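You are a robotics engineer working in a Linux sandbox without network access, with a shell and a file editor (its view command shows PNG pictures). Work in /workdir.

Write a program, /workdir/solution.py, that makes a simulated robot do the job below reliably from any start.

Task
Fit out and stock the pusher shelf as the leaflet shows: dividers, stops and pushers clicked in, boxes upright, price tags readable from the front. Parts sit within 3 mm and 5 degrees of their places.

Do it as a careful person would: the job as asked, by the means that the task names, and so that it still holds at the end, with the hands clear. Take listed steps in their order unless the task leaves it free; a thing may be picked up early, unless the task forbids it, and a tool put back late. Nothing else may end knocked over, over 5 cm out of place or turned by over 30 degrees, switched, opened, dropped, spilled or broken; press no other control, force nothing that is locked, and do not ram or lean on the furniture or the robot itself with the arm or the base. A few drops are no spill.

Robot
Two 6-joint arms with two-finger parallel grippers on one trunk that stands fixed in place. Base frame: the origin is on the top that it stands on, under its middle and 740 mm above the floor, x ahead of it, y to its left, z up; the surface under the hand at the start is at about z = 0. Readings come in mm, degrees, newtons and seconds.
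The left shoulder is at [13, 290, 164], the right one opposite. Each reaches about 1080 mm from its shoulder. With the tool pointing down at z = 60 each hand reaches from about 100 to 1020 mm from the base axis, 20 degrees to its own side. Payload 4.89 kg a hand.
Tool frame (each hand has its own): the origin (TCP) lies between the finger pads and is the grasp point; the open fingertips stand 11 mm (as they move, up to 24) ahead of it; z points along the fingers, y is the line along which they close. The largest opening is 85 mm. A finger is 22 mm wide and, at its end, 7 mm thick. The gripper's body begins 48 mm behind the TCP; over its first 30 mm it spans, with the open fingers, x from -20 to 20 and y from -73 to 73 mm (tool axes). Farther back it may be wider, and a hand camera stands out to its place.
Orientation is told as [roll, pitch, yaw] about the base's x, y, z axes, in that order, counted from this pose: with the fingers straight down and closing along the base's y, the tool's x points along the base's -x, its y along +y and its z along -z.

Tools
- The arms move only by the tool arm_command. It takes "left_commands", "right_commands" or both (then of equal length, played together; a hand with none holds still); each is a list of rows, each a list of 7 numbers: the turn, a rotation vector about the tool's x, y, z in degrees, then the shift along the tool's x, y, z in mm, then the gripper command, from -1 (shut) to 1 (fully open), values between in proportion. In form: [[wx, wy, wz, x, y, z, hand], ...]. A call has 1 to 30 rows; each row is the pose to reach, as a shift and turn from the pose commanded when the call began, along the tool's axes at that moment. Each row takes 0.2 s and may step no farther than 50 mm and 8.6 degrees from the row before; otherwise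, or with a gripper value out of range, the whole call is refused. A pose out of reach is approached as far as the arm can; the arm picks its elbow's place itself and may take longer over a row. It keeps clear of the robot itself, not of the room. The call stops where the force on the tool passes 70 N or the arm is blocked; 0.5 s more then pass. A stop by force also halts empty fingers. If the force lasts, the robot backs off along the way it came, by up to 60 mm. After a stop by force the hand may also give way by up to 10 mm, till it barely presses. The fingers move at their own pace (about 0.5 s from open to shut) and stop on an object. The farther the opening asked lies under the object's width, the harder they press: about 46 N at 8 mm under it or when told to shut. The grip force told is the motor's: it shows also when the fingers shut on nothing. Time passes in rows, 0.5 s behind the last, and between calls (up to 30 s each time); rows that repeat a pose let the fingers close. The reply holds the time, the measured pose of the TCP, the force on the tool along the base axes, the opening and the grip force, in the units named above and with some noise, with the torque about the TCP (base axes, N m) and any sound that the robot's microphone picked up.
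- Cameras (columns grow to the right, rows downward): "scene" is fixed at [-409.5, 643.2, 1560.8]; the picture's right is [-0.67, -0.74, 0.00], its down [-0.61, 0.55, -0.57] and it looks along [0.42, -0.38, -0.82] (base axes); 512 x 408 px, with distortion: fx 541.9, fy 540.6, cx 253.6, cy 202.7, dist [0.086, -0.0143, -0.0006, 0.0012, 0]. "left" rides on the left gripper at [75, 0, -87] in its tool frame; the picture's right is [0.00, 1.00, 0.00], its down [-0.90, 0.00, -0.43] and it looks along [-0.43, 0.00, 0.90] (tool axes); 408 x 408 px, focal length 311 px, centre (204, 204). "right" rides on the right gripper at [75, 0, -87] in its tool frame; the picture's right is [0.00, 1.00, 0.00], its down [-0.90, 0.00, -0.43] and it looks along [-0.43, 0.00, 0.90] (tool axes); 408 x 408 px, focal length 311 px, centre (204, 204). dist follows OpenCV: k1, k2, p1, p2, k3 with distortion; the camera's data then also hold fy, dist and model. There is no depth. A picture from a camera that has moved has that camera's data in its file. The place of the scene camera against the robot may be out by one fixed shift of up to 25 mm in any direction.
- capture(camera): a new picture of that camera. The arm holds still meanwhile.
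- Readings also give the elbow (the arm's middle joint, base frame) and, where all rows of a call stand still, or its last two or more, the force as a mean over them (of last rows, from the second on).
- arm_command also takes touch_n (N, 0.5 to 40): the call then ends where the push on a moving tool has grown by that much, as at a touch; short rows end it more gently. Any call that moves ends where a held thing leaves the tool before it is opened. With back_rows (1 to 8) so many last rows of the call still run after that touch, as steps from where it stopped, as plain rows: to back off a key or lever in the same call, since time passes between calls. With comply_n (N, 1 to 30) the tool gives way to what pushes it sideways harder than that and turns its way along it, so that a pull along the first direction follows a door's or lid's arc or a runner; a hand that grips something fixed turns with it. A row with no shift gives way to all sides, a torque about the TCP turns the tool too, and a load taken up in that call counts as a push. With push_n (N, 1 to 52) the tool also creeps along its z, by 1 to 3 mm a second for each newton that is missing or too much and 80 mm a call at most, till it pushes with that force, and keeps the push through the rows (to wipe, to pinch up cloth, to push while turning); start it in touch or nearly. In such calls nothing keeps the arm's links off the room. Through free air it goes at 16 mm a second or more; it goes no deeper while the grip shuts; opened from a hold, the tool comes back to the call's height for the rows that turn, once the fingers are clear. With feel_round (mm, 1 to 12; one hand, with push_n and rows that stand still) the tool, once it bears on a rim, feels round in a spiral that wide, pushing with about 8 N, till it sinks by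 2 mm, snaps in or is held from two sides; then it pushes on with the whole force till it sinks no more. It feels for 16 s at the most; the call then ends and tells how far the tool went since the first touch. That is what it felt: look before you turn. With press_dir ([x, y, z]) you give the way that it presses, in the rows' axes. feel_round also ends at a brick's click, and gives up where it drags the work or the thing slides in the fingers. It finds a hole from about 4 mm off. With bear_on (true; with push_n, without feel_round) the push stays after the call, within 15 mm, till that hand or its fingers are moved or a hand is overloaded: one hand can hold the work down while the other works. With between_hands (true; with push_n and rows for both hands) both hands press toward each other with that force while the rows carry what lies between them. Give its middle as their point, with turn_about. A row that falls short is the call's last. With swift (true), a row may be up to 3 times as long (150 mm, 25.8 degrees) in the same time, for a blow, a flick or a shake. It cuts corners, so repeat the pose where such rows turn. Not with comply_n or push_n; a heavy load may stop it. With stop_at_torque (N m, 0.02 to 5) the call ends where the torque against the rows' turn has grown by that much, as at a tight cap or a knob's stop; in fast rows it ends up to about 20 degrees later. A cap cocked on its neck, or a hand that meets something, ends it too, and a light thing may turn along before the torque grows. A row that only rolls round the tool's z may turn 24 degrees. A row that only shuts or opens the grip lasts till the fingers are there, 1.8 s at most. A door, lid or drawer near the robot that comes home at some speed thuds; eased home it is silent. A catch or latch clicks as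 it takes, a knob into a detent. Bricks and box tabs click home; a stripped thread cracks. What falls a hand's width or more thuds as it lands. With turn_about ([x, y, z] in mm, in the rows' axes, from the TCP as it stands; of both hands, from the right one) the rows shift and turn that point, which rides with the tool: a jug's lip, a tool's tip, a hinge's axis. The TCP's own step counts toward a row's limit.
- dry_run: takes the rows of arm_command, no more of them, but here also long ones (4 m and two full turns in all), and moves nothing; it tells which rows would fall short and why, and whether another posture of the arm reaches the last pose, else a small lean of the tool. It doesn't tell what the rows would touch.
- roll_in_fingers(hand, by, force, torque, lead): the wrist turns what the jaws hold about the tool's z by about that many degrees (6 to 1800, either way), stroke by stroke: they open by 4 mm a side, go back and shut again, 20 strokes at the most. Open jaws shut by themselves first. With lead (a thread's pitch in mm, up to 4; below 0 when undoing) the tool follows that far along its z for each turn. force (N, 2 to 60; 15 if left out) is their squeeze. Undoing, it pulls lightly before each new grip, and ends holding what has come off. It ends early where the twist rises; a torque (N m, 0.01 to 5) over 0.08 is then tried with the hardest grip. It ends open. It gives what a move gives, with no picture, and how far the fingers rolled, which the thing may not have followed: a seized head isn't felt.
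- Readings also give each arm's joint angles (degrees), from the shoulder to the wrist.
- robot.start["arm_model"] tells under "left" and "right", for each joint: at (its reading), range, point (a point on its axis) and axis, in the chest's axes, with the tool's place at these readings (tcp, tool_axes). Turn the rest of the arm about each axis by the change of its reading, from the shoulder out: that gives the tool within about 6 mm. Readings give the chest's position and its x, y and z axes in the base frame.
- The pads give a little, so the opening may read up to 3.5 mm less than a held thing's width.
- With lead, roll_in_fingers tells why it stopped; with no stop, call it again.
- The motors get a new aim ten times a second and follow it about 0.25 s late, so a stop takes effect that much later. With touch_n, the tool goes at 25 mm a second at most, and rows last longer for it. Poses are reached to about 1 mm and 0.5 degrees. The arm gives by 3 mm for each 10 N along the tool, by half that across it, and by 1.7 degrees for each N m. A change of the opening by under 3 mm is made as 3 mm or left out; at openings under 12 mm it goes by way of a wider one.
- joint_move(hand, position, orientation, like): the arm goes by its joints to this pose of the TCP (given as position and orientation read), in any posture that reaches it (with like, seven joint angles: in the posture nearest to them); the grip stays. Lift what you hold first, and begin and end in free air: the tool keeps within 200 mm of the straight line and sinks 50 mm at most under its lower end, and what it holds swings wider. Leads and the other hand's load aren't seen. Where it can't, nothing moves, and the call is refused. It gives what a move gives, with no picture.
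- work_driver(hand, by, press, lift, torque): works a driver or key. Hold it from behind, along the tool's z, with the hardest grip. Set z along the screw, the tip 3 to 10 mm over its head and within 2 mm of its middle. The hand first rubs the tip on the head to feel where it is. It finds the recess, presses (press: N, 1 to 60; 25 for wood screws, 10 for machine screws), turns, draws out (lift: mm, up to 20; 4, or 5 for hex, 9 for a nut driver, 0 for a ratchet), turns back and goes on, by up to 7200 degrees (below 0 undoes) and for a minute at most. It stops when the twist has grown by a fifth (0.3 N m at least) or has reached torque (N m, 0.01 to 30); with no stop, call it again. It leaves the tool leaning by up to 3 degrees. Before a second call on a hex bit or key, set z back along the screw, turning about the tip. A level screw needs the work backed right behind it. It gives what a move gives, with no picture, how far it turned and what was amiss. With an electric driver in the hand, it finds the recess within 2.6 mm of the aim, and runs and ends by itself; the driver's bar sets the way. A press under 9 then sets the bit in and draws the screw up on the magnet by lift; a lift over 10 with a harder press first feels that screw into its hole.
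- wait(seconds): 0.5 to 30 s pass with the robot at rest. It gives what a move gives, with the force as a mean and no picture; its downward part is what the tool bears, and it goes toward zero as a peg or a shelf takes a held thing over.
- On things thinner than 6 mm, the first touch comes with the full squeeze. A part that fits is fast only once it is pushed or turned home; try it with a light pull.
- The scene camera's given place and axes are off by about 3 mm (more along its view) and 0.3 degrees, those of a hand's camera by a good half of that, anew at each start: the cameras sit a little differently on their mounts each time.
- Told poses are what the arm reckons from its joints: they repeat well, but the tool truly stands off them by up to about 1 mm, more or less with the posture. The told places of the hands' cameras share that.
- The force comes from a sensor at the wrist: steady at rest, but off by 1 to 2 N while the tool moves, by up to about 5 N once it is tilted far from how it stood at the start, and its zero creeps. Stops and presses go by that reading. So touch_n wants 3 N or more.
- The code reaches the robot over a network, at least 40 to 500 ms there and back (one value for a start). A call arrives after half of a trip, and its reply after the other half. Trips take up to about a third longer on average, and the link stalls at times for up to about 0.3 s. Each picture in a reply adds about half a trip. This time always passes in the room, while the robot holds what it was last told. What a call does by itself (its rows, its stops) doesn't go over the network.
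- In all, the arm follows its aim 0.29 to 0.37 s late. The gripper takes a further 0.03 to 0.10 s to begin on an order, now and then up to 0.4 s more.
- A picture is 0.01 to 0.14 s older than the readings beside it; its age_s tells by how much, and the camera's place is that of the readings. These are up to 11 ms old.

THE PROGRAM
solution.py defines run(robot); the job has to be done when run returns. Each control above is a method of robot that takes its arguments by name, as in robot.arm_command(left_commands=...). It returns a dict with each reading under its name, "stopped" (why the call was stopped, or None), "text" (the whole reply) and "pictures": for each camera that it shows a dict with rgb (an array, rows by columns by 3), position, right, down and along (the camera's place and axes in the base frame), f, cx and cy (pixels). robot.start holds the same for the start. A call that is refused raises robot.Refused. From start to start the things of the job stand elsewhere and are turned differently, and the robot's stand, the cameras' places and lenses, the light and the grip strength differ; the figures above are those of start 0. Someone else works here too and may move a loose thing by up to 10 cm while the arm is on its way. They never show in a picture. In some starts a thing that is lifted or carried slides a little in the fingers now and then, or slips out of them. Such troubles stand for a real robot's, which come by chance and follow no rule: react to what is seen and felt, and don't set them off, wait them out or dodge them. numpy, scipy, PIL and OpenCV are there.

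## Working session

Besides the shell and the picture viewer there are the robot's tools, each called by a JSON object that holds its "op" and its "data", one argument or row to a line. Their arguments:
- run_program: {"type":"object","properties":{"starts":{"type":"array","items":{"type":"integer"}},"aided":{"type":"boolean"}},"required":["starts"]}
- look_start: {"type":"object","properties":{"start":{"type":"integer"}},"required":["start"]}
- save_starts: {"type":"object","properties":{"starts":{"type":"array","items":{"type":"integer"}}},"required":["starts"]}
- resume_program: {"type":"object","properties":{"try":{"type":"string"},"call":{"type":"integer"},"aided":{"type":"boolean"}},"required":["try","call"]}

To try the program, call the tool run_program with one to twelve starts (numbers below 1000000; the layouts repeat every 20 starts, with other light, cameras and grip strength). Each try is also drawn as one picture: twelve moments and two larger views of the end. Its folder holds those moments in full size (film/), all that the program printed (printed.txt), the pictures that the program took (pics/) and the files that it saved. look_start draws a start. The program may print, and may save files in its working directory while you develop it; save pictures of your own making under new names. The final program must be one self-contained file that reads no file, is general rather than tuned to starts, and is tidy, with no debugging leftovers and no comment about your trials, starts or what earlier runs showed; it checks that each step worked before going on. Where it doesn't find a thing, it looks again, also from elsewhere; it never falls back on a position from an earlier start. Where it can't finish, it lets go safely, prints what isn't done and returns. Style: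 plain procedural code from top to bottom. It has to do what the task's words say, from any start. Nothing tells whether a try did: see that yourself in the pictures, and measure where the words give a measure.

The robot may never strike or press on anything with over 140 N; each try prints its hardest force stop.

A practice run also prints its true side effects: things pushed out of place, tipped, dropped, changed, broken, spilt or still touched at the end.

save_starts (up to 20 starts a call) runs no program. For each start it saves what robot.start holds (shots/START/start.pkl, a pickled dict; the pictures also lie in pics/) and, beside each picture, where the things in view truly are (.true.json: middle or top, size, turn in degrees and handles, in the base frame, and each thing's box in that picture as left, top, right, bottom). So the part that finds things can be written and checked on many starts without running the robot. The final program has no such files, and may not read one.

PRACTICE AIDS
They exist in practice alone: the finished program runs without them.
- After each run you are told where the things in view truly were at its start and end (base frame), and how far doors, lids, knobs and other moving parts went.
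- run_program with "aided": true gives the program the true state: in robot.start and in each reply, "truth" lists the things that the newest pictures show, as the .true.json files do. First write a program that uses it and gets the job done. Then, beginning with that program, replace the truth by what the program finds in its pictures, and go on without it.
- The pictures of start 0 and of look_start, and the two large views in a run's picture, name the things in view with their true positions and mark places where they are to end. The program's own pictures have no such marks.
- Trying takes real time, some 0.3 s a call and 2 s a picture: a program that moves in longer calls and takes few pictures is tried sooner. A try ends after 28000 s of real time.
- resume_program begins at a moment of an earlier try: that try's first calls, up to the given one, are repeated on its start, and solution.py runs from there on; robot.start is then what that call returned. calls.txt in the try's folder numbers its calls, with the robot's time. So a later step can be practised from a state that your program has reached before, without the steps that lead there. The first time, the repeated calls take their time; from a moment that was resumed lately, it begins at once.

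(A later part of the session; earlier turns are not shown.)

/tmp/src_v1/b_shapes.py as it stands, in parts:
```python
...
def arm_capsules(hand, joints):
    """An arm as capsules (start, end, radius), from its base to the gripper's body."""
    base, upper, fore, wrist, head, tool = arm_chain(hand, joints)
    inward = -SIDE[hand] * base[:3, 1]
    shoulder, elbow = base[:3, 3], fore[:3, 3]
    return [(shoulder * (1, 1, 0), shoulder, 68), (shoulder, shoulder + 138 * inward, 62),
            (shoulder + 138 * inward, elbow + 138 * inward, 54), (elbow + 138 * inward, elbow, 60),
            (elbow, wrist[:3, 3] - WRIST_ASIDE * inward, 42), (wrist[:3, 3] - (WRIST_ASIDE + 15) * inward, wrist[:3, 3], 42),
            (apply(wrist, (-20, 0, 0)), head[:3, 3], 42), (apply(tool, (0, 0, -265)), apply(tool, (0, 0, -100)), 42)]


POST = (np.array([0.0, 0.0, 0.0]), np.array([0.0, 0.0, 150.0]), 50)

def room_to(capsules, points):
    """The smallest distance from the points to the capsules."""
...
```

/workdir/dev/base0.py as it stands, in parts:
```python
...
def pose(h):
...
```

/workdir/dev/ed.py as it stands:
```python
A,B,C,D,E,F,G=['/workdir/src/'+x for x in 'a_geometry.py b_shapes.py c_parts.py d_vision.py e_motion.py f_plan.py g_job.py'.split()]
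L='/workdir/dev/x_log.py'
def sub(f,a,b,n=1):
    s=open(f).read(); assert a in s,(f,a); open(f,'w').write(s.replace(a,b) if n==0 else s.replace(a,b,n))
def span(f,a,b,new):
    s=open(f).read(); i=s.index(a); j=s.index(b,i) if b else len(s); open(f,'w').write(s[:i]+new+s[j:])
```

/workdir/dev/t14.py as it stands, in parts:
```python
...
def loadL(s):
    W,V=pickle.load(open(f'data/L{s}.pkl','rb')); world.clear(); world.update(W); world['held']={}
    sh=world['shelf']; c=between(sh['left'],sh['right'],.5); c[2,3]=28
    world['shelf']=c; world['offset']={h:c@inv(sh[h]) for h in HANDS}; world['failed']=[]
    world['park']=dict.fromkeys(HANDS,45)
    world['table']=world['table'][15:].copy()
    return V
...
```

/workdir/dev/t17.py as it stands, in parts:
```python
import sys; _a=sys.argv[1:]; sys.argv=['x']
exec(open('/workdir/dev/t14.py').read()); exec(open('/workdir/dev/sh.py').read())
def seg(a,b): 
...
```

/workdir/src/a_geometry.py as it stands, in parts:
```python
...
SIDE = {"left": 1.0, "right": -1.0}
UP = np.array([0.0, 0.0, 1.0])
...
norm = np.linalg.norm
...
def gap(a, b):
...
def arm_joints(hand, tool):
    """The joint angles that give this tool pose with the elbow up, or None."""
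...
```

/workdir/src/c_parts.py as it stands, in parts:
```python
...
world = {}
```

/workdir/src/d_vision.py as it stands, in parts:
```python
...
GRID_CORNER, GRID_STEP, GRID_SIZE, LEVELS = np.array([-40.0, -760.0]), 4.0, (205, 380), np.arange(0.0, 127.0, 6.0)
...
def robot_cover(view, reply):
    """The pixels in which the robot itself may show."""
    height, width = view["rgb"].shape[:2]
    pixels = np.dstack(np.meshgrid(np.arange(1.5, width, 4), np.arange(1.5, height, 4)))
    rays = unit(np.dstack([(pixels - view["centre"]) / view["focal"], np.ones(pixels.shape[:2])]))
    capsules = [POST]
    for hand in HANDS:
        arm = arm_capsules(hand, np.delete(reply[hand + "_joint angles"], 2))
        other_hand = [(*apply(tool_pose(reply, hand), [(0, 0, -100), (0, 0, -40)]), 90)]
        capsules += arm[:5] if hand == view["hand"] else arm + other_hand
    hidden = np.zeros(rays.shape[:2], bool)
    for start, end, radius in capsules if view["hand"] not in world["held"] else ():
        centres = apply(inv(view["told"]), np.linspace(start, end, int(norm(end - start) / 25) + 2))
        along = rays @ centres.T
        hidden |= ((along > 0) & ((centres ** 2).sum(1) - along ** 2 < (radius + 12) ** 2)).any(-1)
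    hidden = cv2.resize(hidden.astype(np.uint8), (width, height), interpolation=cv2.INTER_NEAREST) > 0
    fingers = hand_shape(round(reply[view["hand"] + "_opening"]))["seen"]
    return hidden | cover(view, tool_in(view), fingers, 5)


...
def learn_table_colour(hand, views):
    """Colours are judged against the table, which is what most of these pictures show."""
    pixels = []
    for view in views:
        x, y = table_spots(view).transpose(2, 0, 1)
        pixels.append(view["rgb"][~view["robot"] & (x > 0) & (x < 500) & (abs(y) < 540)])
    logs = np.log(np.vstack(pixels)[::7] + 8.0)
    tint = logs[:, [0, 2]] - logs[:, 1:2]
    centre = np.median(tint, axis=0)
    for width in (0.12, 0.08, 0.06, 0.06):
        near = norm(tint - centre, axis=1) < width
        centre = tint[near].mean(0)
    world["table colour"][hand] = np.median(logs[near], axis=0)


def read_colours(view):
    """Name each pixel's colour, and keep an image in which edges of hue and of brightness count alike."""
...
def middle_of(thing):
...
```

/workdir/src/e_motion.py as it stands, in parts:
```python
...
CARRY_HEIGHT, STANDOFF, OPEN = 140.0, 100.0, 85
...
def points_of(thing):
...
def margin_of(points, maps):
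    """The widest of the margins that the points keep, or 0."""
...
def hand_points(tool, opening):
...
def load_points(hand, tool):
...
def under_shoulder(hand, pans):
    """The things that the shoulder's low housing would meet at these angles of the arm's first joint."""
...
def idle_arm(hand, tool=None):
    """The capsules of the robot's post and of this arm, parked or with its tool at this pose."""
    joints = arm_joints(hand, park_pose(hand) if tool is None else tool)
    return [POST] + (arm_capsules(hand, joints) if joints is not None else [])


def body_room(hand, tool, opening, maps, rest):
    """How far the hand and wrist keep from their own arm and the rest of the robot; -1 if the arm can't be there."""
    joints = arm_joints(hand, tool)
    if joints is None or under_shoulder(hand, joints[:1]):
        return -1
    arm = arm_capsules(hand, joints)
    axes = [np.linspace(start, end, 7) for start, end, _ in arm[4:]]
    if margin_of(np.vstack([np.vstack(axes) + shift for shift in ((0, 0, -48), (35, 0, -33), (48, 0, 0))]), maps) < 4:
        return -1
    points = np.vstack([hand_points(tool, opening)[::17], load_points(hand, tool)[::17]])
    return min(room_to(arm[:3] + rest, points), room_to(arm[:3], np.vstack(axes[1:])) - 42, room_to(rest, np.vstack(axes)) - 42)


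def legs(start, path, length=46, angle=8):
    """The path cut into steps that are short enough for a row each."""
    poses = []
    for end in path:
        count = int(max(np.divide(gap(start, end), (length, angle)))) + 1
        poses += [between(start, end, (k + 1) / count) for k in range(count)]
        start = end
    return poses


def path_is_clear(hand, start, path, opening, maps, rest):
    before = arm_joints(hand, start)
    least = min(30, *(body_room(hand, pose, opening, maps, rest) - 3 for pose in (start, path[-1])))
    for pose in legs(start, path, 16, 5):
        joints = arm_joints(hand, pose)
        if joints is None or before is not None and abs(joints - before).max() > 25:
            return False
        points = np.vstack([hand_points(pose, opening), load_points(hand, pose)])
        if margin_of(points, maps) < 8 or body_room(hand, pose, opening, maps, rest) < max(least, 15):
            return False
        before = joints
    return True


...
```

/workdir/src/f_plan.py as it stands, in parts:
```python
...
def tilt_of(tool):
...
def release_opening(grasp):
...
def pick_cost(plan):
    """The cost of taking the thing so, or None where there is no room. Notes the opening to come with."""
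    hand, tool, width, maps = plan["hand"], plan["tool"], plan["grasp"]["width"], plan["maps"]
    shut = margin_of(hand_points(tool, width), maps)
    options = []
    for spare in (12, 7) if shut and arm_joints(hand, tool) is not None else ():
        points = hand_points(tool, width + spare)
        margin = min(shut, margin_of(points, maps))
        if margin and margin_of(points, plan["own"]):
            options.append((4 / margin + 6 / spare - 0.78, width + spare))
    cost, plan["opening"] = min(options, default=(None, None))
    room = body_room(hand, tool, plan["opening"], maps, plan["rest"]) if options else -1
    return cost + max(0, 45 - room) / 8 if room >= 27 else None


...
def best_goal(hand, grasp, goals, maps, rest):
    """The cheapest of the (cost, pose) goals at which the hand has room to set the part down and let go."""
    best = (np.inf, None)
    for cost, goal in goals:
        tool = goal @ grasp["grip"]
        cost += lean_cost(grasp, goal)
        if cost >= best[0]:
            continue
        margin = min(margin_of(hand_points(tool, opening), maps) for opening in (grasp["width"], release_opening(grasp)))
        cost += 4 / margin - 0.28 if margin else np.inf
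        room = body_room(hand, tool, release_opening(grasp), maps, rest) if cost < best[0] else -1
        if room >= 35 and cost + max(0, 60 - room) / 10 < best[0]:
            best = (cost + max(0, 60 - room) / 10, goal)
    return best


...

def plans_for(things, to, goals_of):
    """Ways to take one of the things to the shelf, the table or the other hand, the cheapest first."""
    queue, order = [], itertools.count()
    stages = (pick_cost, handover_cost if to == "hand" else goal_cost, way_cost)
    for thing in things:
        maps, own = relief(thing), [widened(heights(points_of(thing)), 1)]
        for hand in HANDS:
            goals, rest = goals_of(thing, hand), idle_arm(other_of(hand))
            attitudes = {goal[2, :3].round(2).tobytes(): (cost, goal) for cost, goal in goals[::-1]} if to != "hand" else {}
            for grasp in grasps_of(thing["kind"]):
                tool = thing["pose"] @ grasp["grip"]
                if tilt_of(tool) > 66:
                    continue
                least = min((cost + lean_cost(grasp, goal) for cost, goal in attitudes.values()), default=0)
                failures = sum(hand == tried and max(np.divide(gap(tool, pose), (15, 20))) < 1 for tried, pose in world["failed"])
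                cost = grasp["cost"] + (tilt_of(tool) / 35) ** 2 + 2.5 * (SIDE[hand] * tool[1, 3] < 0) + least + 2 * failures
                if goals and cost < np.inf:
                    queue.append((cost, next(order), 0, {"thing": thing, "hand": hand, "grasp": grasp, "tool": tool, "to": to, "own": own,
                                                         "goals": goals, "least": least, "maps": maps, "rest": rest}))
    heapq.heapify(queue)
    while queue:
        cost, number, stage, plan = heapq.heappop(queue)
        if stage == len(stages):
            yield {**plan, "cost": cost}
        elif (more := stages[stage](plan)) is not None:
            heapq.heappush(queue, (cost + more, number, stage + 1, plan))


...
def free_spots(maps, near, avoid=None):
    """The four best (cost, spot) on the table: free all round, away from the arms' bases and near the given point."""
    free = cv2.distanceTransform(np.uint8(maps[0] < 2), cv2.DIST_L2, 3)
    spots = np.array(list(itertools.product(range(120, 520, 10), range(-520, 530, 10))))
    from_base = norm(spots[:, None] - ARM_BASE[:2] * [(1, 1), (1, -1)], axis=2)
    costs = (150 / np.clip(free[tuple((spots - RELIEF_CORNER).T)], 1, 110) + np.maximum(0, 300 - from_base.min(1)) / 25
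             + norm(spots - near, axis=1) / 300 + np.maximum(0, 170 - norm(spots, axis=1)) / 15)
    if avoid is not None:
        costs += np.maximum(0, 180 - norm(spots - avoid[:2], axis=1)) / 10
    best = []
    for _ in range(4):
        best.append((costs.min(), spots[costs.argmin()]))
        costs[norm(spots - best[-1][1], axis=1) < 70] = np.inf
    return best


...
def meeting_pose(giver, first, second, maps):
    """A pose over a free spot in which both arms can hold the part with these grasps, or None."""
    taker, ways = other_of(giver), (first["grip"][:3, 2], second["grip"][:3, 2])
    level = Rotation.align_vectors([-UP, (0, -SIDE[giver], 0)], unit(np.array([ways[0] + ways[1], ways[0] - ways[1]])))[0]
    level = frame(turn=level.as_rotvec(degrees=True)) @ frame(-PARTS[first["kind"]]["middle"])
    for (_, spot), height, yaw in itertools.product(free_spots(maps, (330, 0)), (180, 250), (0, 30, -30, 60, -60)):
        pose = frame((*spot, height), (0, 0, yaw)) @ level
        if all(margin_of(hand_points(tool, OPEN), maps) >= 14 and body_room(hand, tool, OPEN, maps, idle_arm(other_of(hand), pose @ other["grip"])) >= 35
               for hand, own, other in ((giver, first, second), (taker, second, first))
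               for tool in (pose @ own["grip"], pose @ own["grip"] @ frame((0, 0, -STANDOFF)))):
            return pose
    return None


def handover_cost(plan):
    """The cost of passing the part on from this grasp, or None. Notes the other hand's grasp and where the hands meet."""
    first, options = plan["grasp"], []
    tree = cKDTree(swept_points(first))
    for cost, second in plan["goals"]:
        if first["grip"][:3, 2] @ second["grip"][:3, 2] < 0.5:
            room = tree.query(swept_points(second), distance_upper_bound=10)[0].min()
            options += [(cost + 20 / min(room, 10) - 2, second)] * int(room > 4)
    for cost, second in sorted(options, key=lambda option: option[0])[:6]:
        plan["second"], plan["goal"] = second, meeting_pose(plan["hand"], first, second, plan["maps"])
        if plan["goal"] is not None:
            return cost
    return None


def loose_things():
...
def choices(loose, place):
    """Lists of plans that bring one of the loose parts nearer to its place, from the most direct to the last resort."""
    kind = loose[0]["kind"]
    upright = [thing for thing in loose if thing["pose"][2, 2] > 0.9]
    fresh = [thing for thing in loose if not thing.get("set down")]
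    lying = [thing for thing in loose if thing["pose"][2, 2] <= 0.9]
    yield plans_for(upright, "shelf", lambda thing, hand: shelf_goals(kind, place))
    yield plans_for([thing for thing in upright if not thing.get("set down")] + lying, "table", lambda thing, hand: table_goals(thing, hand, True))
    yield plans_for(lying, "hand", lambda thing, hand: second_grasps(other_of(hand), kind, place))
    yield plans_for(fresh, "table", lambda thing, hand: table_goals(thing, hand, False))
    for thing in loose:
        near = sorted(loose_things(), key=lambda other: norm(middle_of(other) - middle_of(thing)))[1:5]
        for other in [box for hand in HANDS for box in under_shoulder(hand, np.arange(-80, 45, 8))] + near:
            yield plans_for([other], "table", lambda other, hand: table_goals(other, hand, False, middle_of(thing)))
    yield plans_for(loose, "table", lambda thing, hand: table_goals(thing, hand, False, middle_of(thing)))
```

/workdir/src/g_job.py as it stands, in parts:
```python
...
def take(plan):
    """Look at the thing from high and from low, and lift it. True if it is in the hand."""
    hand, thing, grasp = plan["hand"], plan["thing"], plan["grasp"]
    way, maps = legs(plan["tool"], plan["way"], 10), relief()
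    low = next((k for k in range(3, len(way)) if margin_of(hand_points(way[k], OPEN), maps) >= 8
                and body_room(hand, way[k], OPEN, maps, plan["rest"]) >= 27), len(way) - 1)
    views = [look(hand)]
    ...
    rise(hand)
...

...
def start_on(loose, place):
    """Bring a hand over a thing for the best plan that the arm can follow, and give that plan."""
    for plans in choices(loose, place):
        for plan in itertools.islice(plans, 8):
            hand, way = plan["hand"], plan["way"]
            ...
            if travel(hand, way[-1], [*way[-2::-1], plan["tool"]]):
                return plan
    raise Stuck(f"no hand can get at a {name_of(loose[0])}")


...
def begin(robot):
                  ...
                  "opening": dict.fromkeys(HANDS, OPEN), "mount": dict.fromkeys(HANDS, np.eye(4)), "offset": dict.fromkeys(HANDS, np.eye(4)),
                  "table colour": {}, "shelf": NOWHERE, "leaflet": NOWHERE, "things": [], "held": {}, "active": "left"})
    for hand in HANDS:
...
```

View /workdir/view/a.png

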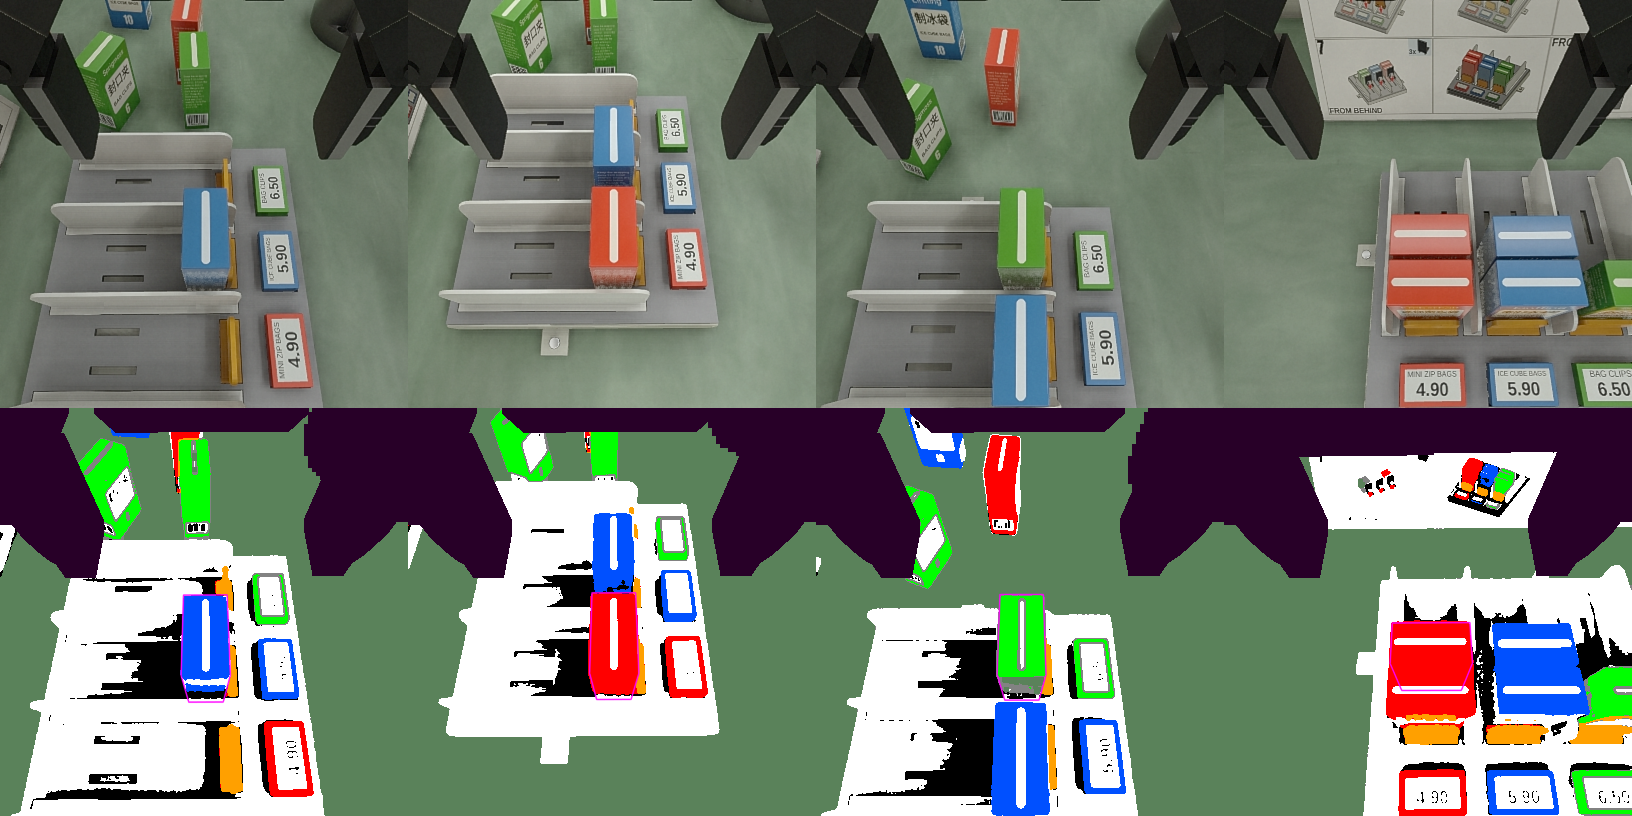

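```bash
cd /workdir; cp -r src data/src_before_ctx; python3 - <<'EOF'
exec(open('/workdir/dev/ed.py').read())
sub(B,'''    return [(shoulder * (1, 1, 0), shoulder, 68), (shoulder, shoulder + 138 * inward, 62),
            (shoulder + 138 * inward, elbow + 138 * inward, 54), (elbow + 138 * inward, elbow, 60),''',
'''    return [(shoulder * (1, 1, 0), shoulder - 104 * UP, 72), (shoulder, shoulder + 138 * inward, 52),
            (shoulder + 138 * inward, elbow + 138 * inward, 60), (elbow + 138 * inward, elbow, 60),''')
sub(B,'''POST = (np.array([0.0, 0.0, 0.0]), np.array([0.0, 0.0, 150.0]), 50)''',
'''TRUNK = [(np.zeros(3), 150 * UP, 50), (np.array([-100.0, 0, 0]), np.array([-100.0, 0, 900]), 25)]''')
sub(D,'capsules = [POST]','capsules = TRUNK[:1]')
sub(E,'''"""The capsules of the robot's post and of this arm''','''"""The capsules of the robot's trunk and of this arm''')
sub(E,'return [POST] + (','return TRUNK + (')
span(E,'def body_room(','def legs(','''def body_room(hand, tool, maps, rest):
    """How far the open hand and the wrist keep from their own arm and the rest of the robot; -1 if the arm can't be there."""
    joints = arm_joints(hand, tool)
    if joints is None or under_shoulder(hand, joints[:1]):
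        return -1
    arm = arm_capsules(hand, joints)
    axes = np.vstack([np.linspace(start, end, 7) for start, end, _ in arm[4:]])
    shell = np.vstack([axes + shift for shift in ((0, 0, -48), (35, 0, -33), (48, 0, 0))])
    points = np.vstack([hand_points(tool, OPEN)[::17], load_points(hand, tool)[::17]])
    if margin_of(shell, maps) < 4 or max(shell[:, 0].max(), points[:, 0].max()) > world["far edge"] + 20:
        return -1
    return min(room_to(arm[:3] + rest, points), room_to(arm[:3], axes[7:]) - 38, room_to(rest, axes) - 42)


''')
import re
for f in (E,F,G):
    s=open(f).read()
    s=s.replace('body_room(hand, pose, opening, maps, rest)','body_room(hand, pose, maps, rest)').replace('body_room(hand, tool, plan["opening"], maps,','body_room(hand, tool, maps,')
    s=s.replace('body_room(hand, tool, release_opening(grasp), maps,','body_room(hand, tool, maps,').replace('body_room(hand, tool, OPEN, maps,','body_room(hand, tool, maps,').replace('body_room(hand, way[k], OPEN, maps,','body_room(hand, way[k], maps,')
    open(f,'w').write(s)
sub(D,'''    for view in views:
        read_colours(view)


def sweep''','''    world["far edge"] = GRID_CORNER[0] + GRID_STEP * np.flatnonzero(world["table"].any(1))[-1]
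    for view in views:
        read_colours(view)


def sweep''')
sub(G,'''"things": [], "held": {}, "active": "left"})''','''"far edge": np.inf,
                  "things": [], "held": {}, "active": "left"})''')
sub(F,'''    """The four best (cost, spot) on the table: free all round, away from the arms' bases and near the given point."""''',
'''    """The four best (cost, spot) on the table: free all round, away from its edges and the arms' bases, near the given point."""''')
sub(F,'''    spots = np.array(list(itertools.product(range(120, 520, 10), range(-520, 530, 10))))
''','''    spots = np.array(list(itertools.product(range(120, 560, 10), range(-600, 610, 10))))
    inland = cv2.distanceTransform(world["table"], cv2.DIST_L2, 3)[tuple(((spots - GRID_CORNER) / GRID_STEP).astype(int).T)] * GRID_STEP
''')
sub(F,'''np.maximum(0, 170 - norm(spots, axis=1)) / 15)''','''np.maximum(0, 170 - norm(spots, axis=1)) / 15 + np.maximum(0, 140 - inland) ** 2 / 1500)''')
sub(F,'''            options += [(cost + 20 / min(room, 10) - 2, second)] * int(room > 4)''','''            if room > 4:
                options.append((cost + 20 / min(room, 10) - 2, second))''')
# refused plans
sub(F,'''                failures = sum(hand == tried and max(np.divide(gap(tool, pose), (15, 20))) < 1 for tried, pose in world["failed"])
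                cost = grasp["cost"] + (tilt_of(tool) / 35) ** 2 + 2.5 * (SIDE[hand] * tool[1, 3] < 0) + least + 2 * failures
''','''                cost = grasp["cost"] + (tilt_of(tool) / 35) ** 2 + 2.5 * (SIDE[hand] * tool[1, 3] < 0) + least
                cost += 2 * count_alike(hand, tool, world["failed"], 20)
''')
sub(F,'''        cost, number, stage, plan = heapq.heappop(queue)
''','''        cost, number, stage, plan = heapq.heappop(queue)
        if count_alike(plan["hand"], plan["tool"], world["refused"], 10):
            continue
''')
sub(F,'''def plans_for(''','''def count_alike(hand, tool, tries, angle):
    return sum(hand == tried and norm(tool[:3, 3] - pose[:3, 3]) < 15 and gap(tool, pose)[1] < angle for tried, pose in tries)


def plans_for(''')
sub(F,'''        near = sorted(loose_things(), key=lambda other: norm(middle_of(other) - middle_of(thing)))[1:5]
''','''        tree = cKDTree(points_of(thing)[::5])
        apart = [(tree.query(points_of(other)[::5])[0].min(), other) for other in loose_things() if other is not thing]
        near = [other for distance, other in sorted(apart, key=lambda entry: entry[0]) if distance < 110]
''')
sub(G,'''                return plan
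    raise''','''                return plan
            world["refused"].append((hand, plan["tool"]))
    raise''')
sub(G,'''    for plans in choices(loose, place):
        for plan in itertools.islice(plans, 8):''','''    world["refused"] = []
    for plans in choices(loose, place):
        for plan in itertools.islice(plans, 12):''')
sub('/workdir/dev/t14.py',"world['failed']=[]","world['failed']=[]; world['refused']=[]; world['far edge']=674")
EOF
grep -n 'body_room' src/*.py | cut -c1-170; export OMP_NUM_THREADS=1 OPENBLAS_NUM_THREADS=1; (python3 dev/t14.py 0 1 2 3 4 5 6 7 8 9 > /tmp/p1.txt 2>&1 &  python3 dev/t14.py 10 11 12 13 14 15 16 17 18 19 > /tmp/p2.txt 2>&1; wait); cat /tmp/p1.txt /tmp/p2.txt | cut -c1-175 | grep -v time
```

```text
src/e_motion.py:85:def body_room(hand, tool, maps, rest):
src/e_motion.py:111:    least = min(30, *(body_room(hand, pose, maps, rest) - 3 for pose in (start, path[-1])))
src/e_motion.py:117:        if margin_of(points, maps) < 8 or body_room(hand, pose, maps, rest) < max(least, 15):
src/e_motion.py:138:        if (all(body_room(hand, pose, maps, rest) >= 27 for pose in legs(tool, way, 25))
src/f_plan.py:56:    room = body_room(hand, tool, maps, plan["rest"]) if options else -1
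src/f_plan.py:76:        room = body_room(hand, tool, maps, rest) if cost < best[0] else -1
src/f_plan.py:186:        if all(margin_of(hand_points(tool, OPEN), maps) >= 14 and body_room(hand, tool, maps, idle_arm(other_of(hand), pose @ other["grip"])) >= 35
src/g_job.py:155:                and body_room(hand, way[k], maps, plan["rest"]) >= 27), len(way) - 1)
layout 0
   red box (280.9,-315.3,45.0) yaw -9.3 tilt 0            shelf r w56 o68 tilt 8->8 tip[ 0  0 79] way1 c6.8 2
   black pusher (232.9,345.2,18.0) yaw 119.3 tilt 90      table l w18 o30 tilt 30->60 tip[-6  0 24] way1 c4.8 0
layout 1
   black pusher (121.8,294.3,18.0) yaw -111.9 tilt 90     hand l w38 o50 tilt 30->53 tip[5 0 8] way1 c5.8 | w18 tip[ 0  0 26] at [305. 226. 167.] 6
layout 2
   orange stop (152.4,510.9,18.0) yaw -88.8 tilt 0        table l w4.2 o16.2 tilt 30->30 tip[ 0 -1 24] way1 c5.8 1
layout 3
   orange stop (540.7,272.5,5.6) yaw 110.5 tilt 101       hand l w46 o58 tilt 4->52 tip[ 4  0 11] way1 c2.7 | w4.2 tip[ 0  0 10] at [297. 212. 169.] 18
layout 4
   orange stop (165.9,476.9,18.0) yaw 80.7 tilt 0         table l w4.2 o11.2 tilt 45->45 tip[ 0  1 24] way1 c7.1 1
layout 5
   red tag (178.8,-385.0,8.0) yaw -101.7 tilt 0           shelf l w30 o42 tilt 8->8 tip[ 0  0 10] way1 c6.2 0
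   orange stop (283.9,453.7,5.6) yaw 0.6 tilt 101         hand r w46 o58 tilt 19->60 tip[ 1  0 10] way1 c5.8 | w4.2 tip[ 0  0 10] at [380. 244. 171.] 4
   orange stop (220.2,448.5,5.6) yaw 97.7 tilt 101        hand r w46 o58 tilt 26->64 tip[ 1  0 11] way1 c9.0 | w4.2 tip[ 0  0 10] at [380. 244. 172.] 1
   red box (325.9,-285.8,45.0) yaw -1.9 tilt 0            shelf r w56 o68 tilt 8->8 tip[ 0  0 79] way1 c5.3 2
   black pusher (223.6,355.7,18.0) yaw -75.1 tilt 90      hand l w38 o50 tilt 23->49 tip[4 0 9] way1 c5.7 | w18 tip[ 0  0 26] at [ 390. -220.  165.] 21
layout 6
   red tag (159.3,-341.7,8.0) yaw -81.3 tilt 0            shelf l w30 o42 tilt 8->8 tip[ 0  0 10] way1 c6.1 0
   black pusher (177.1,391.1,33.0) yaw -45.1 tilt 0       shelf l w18 o30 tilt 30->30 tip[ 0  0 26] way1 c6.1 1
layout 7
   white divider (330.8,138.8,5.2) yaw 96.1 tilt 98       hand l w7 o19 tilt 8->45 tip[-55  -4   4] way1 c4.7 | w3 tip[ 0  0 24] at [270. 169. 161.] 1
   red tag (182.0,-495.1,8.0) yaw -9.9 tilt 0             table r w52 o64 tilt 30->30 tip[-2  0  7] way1 c5.3 1
   orange stop (496.9,284.2,5.6) yaw -118.7 tilt 101      hand l w46 o58 tilt 4->52 tip[ 4  0 11] way1 c2.7 | w4.2 tip[ 0  0 10] at [277. 162. 169.] 19
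   orange stop (200.8,309.9,5.6) yaw -83.6 tilt 101       hand r w46 o58 tilt 4->52 tip[ 4  0 11] way1 c5.2 | w4.2 tip[ 0  0 10] at [270. 136. 169.] 20
layout 8
   white divider (140.8,145.8,5.2) yaw 121.4 tilt 98      hand l w7 o19 tilt 8->45 tip[-55  -4   4] way1 c4.7 | w3 tip[ 0  0 24] at [290. 169. 161.] 1
   red tag (160.4,-349.3,8.0) yaw -23.1 tilt 0            table r w30 o42 tilt 38->38 tip[ 0 -1 10] way1 c5.8 1
   green tag (186.9,-429.9,8.0) yaw 15.9 tilt 0           shelf l w52 o64 tilt 8->7 tip[ 0  0 10] way1 c5.7 0
   orange stop (158.5,276.4,5.6) yaw 142.4 tilt 101       hand r w46 o58 tilt 4->49 tip[ 2  0 15] way1 c5.6 | w4.2 tip[ 0  0 20] at [290. 136. 168.] 7
   red box (381.8,-385.1,45.0) yaw -7.2 tilt 0            shelf r w56 o68 tilt 0->0 tip[ 0  0 79] way1 c5.2 2
layout 9
   orange stop (225.4,539.0,5.6) yaw 121.9 tilt 101       hand r w46 o58 tilt 26->64 tip[ 1  0 11] way1 c6.0 | w4.2 tip[ 0  0 10] at [ 106. -128.  242.] 1
   black pusher (204.0,360.6,33.0) yaw -87.1 tilt 0       shelf r w18 o30 tilt 15->15 tip[ 2  0 21] way1 c6.2 2
layout 10
   red tag (182.6,-461.9,8.0) yaw -4.3 tilt 0             table r w52 o64 tilt 30->30 tip[-1  0  9] way1 c4.8 2
   orange stop (321.1,461.6,5.6) yaw 64.9 tilt 101        hand l w46 o58 tilt 4->49 tip[ 2  0 15] way1 c2.9 | w4.2 tip[ 0  0 20] at [290. 214. 168.] 15
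   black pusher (123.0,312.4,33.0) yaw 32.4 tilt 0        table l w3.5 o15.5 tilt 38->38 tip[-16   6  47] way1 c4.5 3
layout 11
   orange stop (182.2,515.9,18.0) yaw -110.9 tilt 0       table l w46 o58 tilt 23->23 tip[1 0 8] way1 c4.1 1
   black pusher (225.3,435.2,18.0) yaw 152.4 tilt 90      table l w18 o30 tilt 30->60 tip[-6  0 24] way1 c4.9 0
layout 12
   red tag (150.2,-339.7,8.0) yaw 20.0 tilt 0             shelf l w52 o64 tilt 8->8 tip[ 0  0 10] way1 c6.2 0
   red box (386.9,-352.8,45.0) yaw -35.1 tilt 0           shelf r w56 o68 tilt 8->8 tip[ 0  0 79] way1 c5.1 3
layout 13
   orange stop (175.3,523.0,18.0) yaw -78.0 tilt 0        shelf l w4.2 o16.2 tilt 23->23 tip[ 0 -1 23] way1 c5.9 1
   orange stop (318.2,540.6,5.6) yaw -105.7 tilt 101      hand l w46 o58 tilt 4->52 tip[ 4  0 11] way1 c2.7 | w4.2 tip[ 0  0 10] at [ 520. -206.  169.] 6
   black pusher (416.7,438.0,18.0) yaw -177.3 tilt 90     table l w18 o30 tilt 30->60 tip[-6  0 24] way1 c5.1 1
   black pusher (234.5,428.3,18.0) yaw -81.4 tilt 90      hand l w38 o50 tilt 45->60 tip[ 4  0 10] way1 c6.5 | w18 tip[-1  0 25] at [ 300. -168.  171.] 19
layout 14
   orange stop (161.9,351.0,18.0) yaw 79.7 tilt 0         shelf r w4.2 o16.2 tilt 8->8 tip[ 0  1 15] way1 c5.3 1
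   black pusher (392.6,346.3,18.0) yaw -170.8 tilt 90     table l w18 o30 tilt 38->52 tip[-6  0 23] way1 c5.1 0
layout 15
   white divider (389.9,223.1,5.2) yaw -109.2 tilt 98     hand l w7 o19 tilt 8->45 tip[-55  -4   4] way1 c4.7 | w3 tip[ 0  0 24] at [290. 219. 161.] 1
   red tag (184.9,-424.7,8.0) yaw 175.7 tilt 0            shelf l w52 o64 tilt 8->8 tip[ 0  0 10] way1 c5.2 0
   orange stop (388.5,413.1,5.6) yaw -90.7 tilt 101       hand l w46 o58 tilt 4->52 tip[ 4  0 11] way1 c2.7 | w4.2 tip[ 0  0 10] at [297. 212. 169.] 18
   black pusher (139.2,306.3,33.0) yaw -6.7 tilt 0        shelf r w18 o30 tilt 15->15 tip[ 2  0 21] way1 c6.4 1
   black pusher (360.8,351.6,18.0) yaw -164.9 tilt 90     table l w18 o30 tilt 37->52 tip[-6  0 23] way1 c5.1 0
layout 16
   orange stop (138.1,509.0,18.0) yaw -94.9 tilt 0        table l w46 o58 tilt 45->45 tip[1 0 9] way2 c8.2 2
   orange stop (233.9,464.4,5.6) yaw 34.0 tilt 101        hand r w46 o58 tilt 4->52 tip[ 4  0 11] way1 c5.4 | w4.2 tip[ 0  0 10] at [ 108. -127.  239.] 5
   black pusher (208.7,378.4,18.0) yaw 82.8 tilt 90       table l w18 o30 tilt 52->38 tip[-4  0 21] way1 c7.5 1
layout 17
layout 18
   orange stop (441.9,344.4,5.6) yaw -11.7 tilt 101       hand l w46 o58 tilt 4->52 tip[ 4  0 11] way1 c2.7 | w4.2 tip[ 0  0 10] at [287. 202. 169.] 19
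   orange stop (236.9,468.6,5.6) yaw 136.0 tilt 101       hand l w46 o58 tilt 26->64 tip[ 1  0 11] way1 c4.5 | w4.2 tip[ 0  0 10] at [288. 204. 172.] 6
   black pusher (175.5,316.2,18.0) yaw 106.7 tilt 90      table l w18 o30 tilt 30->60 tip[-6  0 24] way1 c4.8 0
layout 19
   white divider (334.3,213.5,5.2) yaw -76.7 tilt 98      hand l w7 o19 tilt 8->45 tip[-55  -4   4] way1 c4.7 | w3 tip[ 0  0 24] at [400. 219. 161.] 2
   white divider (240.3,200.0,5.2) yaw -83.9 tilt 98      hand l w7 o19 tilt 8->45 tip[55 -4  4] way1 c5.2 | w3 tip[ 0  0 24] at [300. 217. 161.] 1
   green tag (116.4,-294.3,8.0) yaw 3.1 tilt 0            shelf l w30 o42 tilt 8->8 tip[ 0  0 10] way2 c5.6 1
   green box (411.0,-259.3,45.0) yaw -172.0 tilt 0        shelf r w56 o68 tilt 8->8 tip[ 0  0 79] way1 c5.1 2
   black pusher (92.2,298.7,33.0) yaw -8.8 tilt 0         table l w3.5 o15.5 tilt 37->38 tip[-16   6  47] way1 c4.5 2
```

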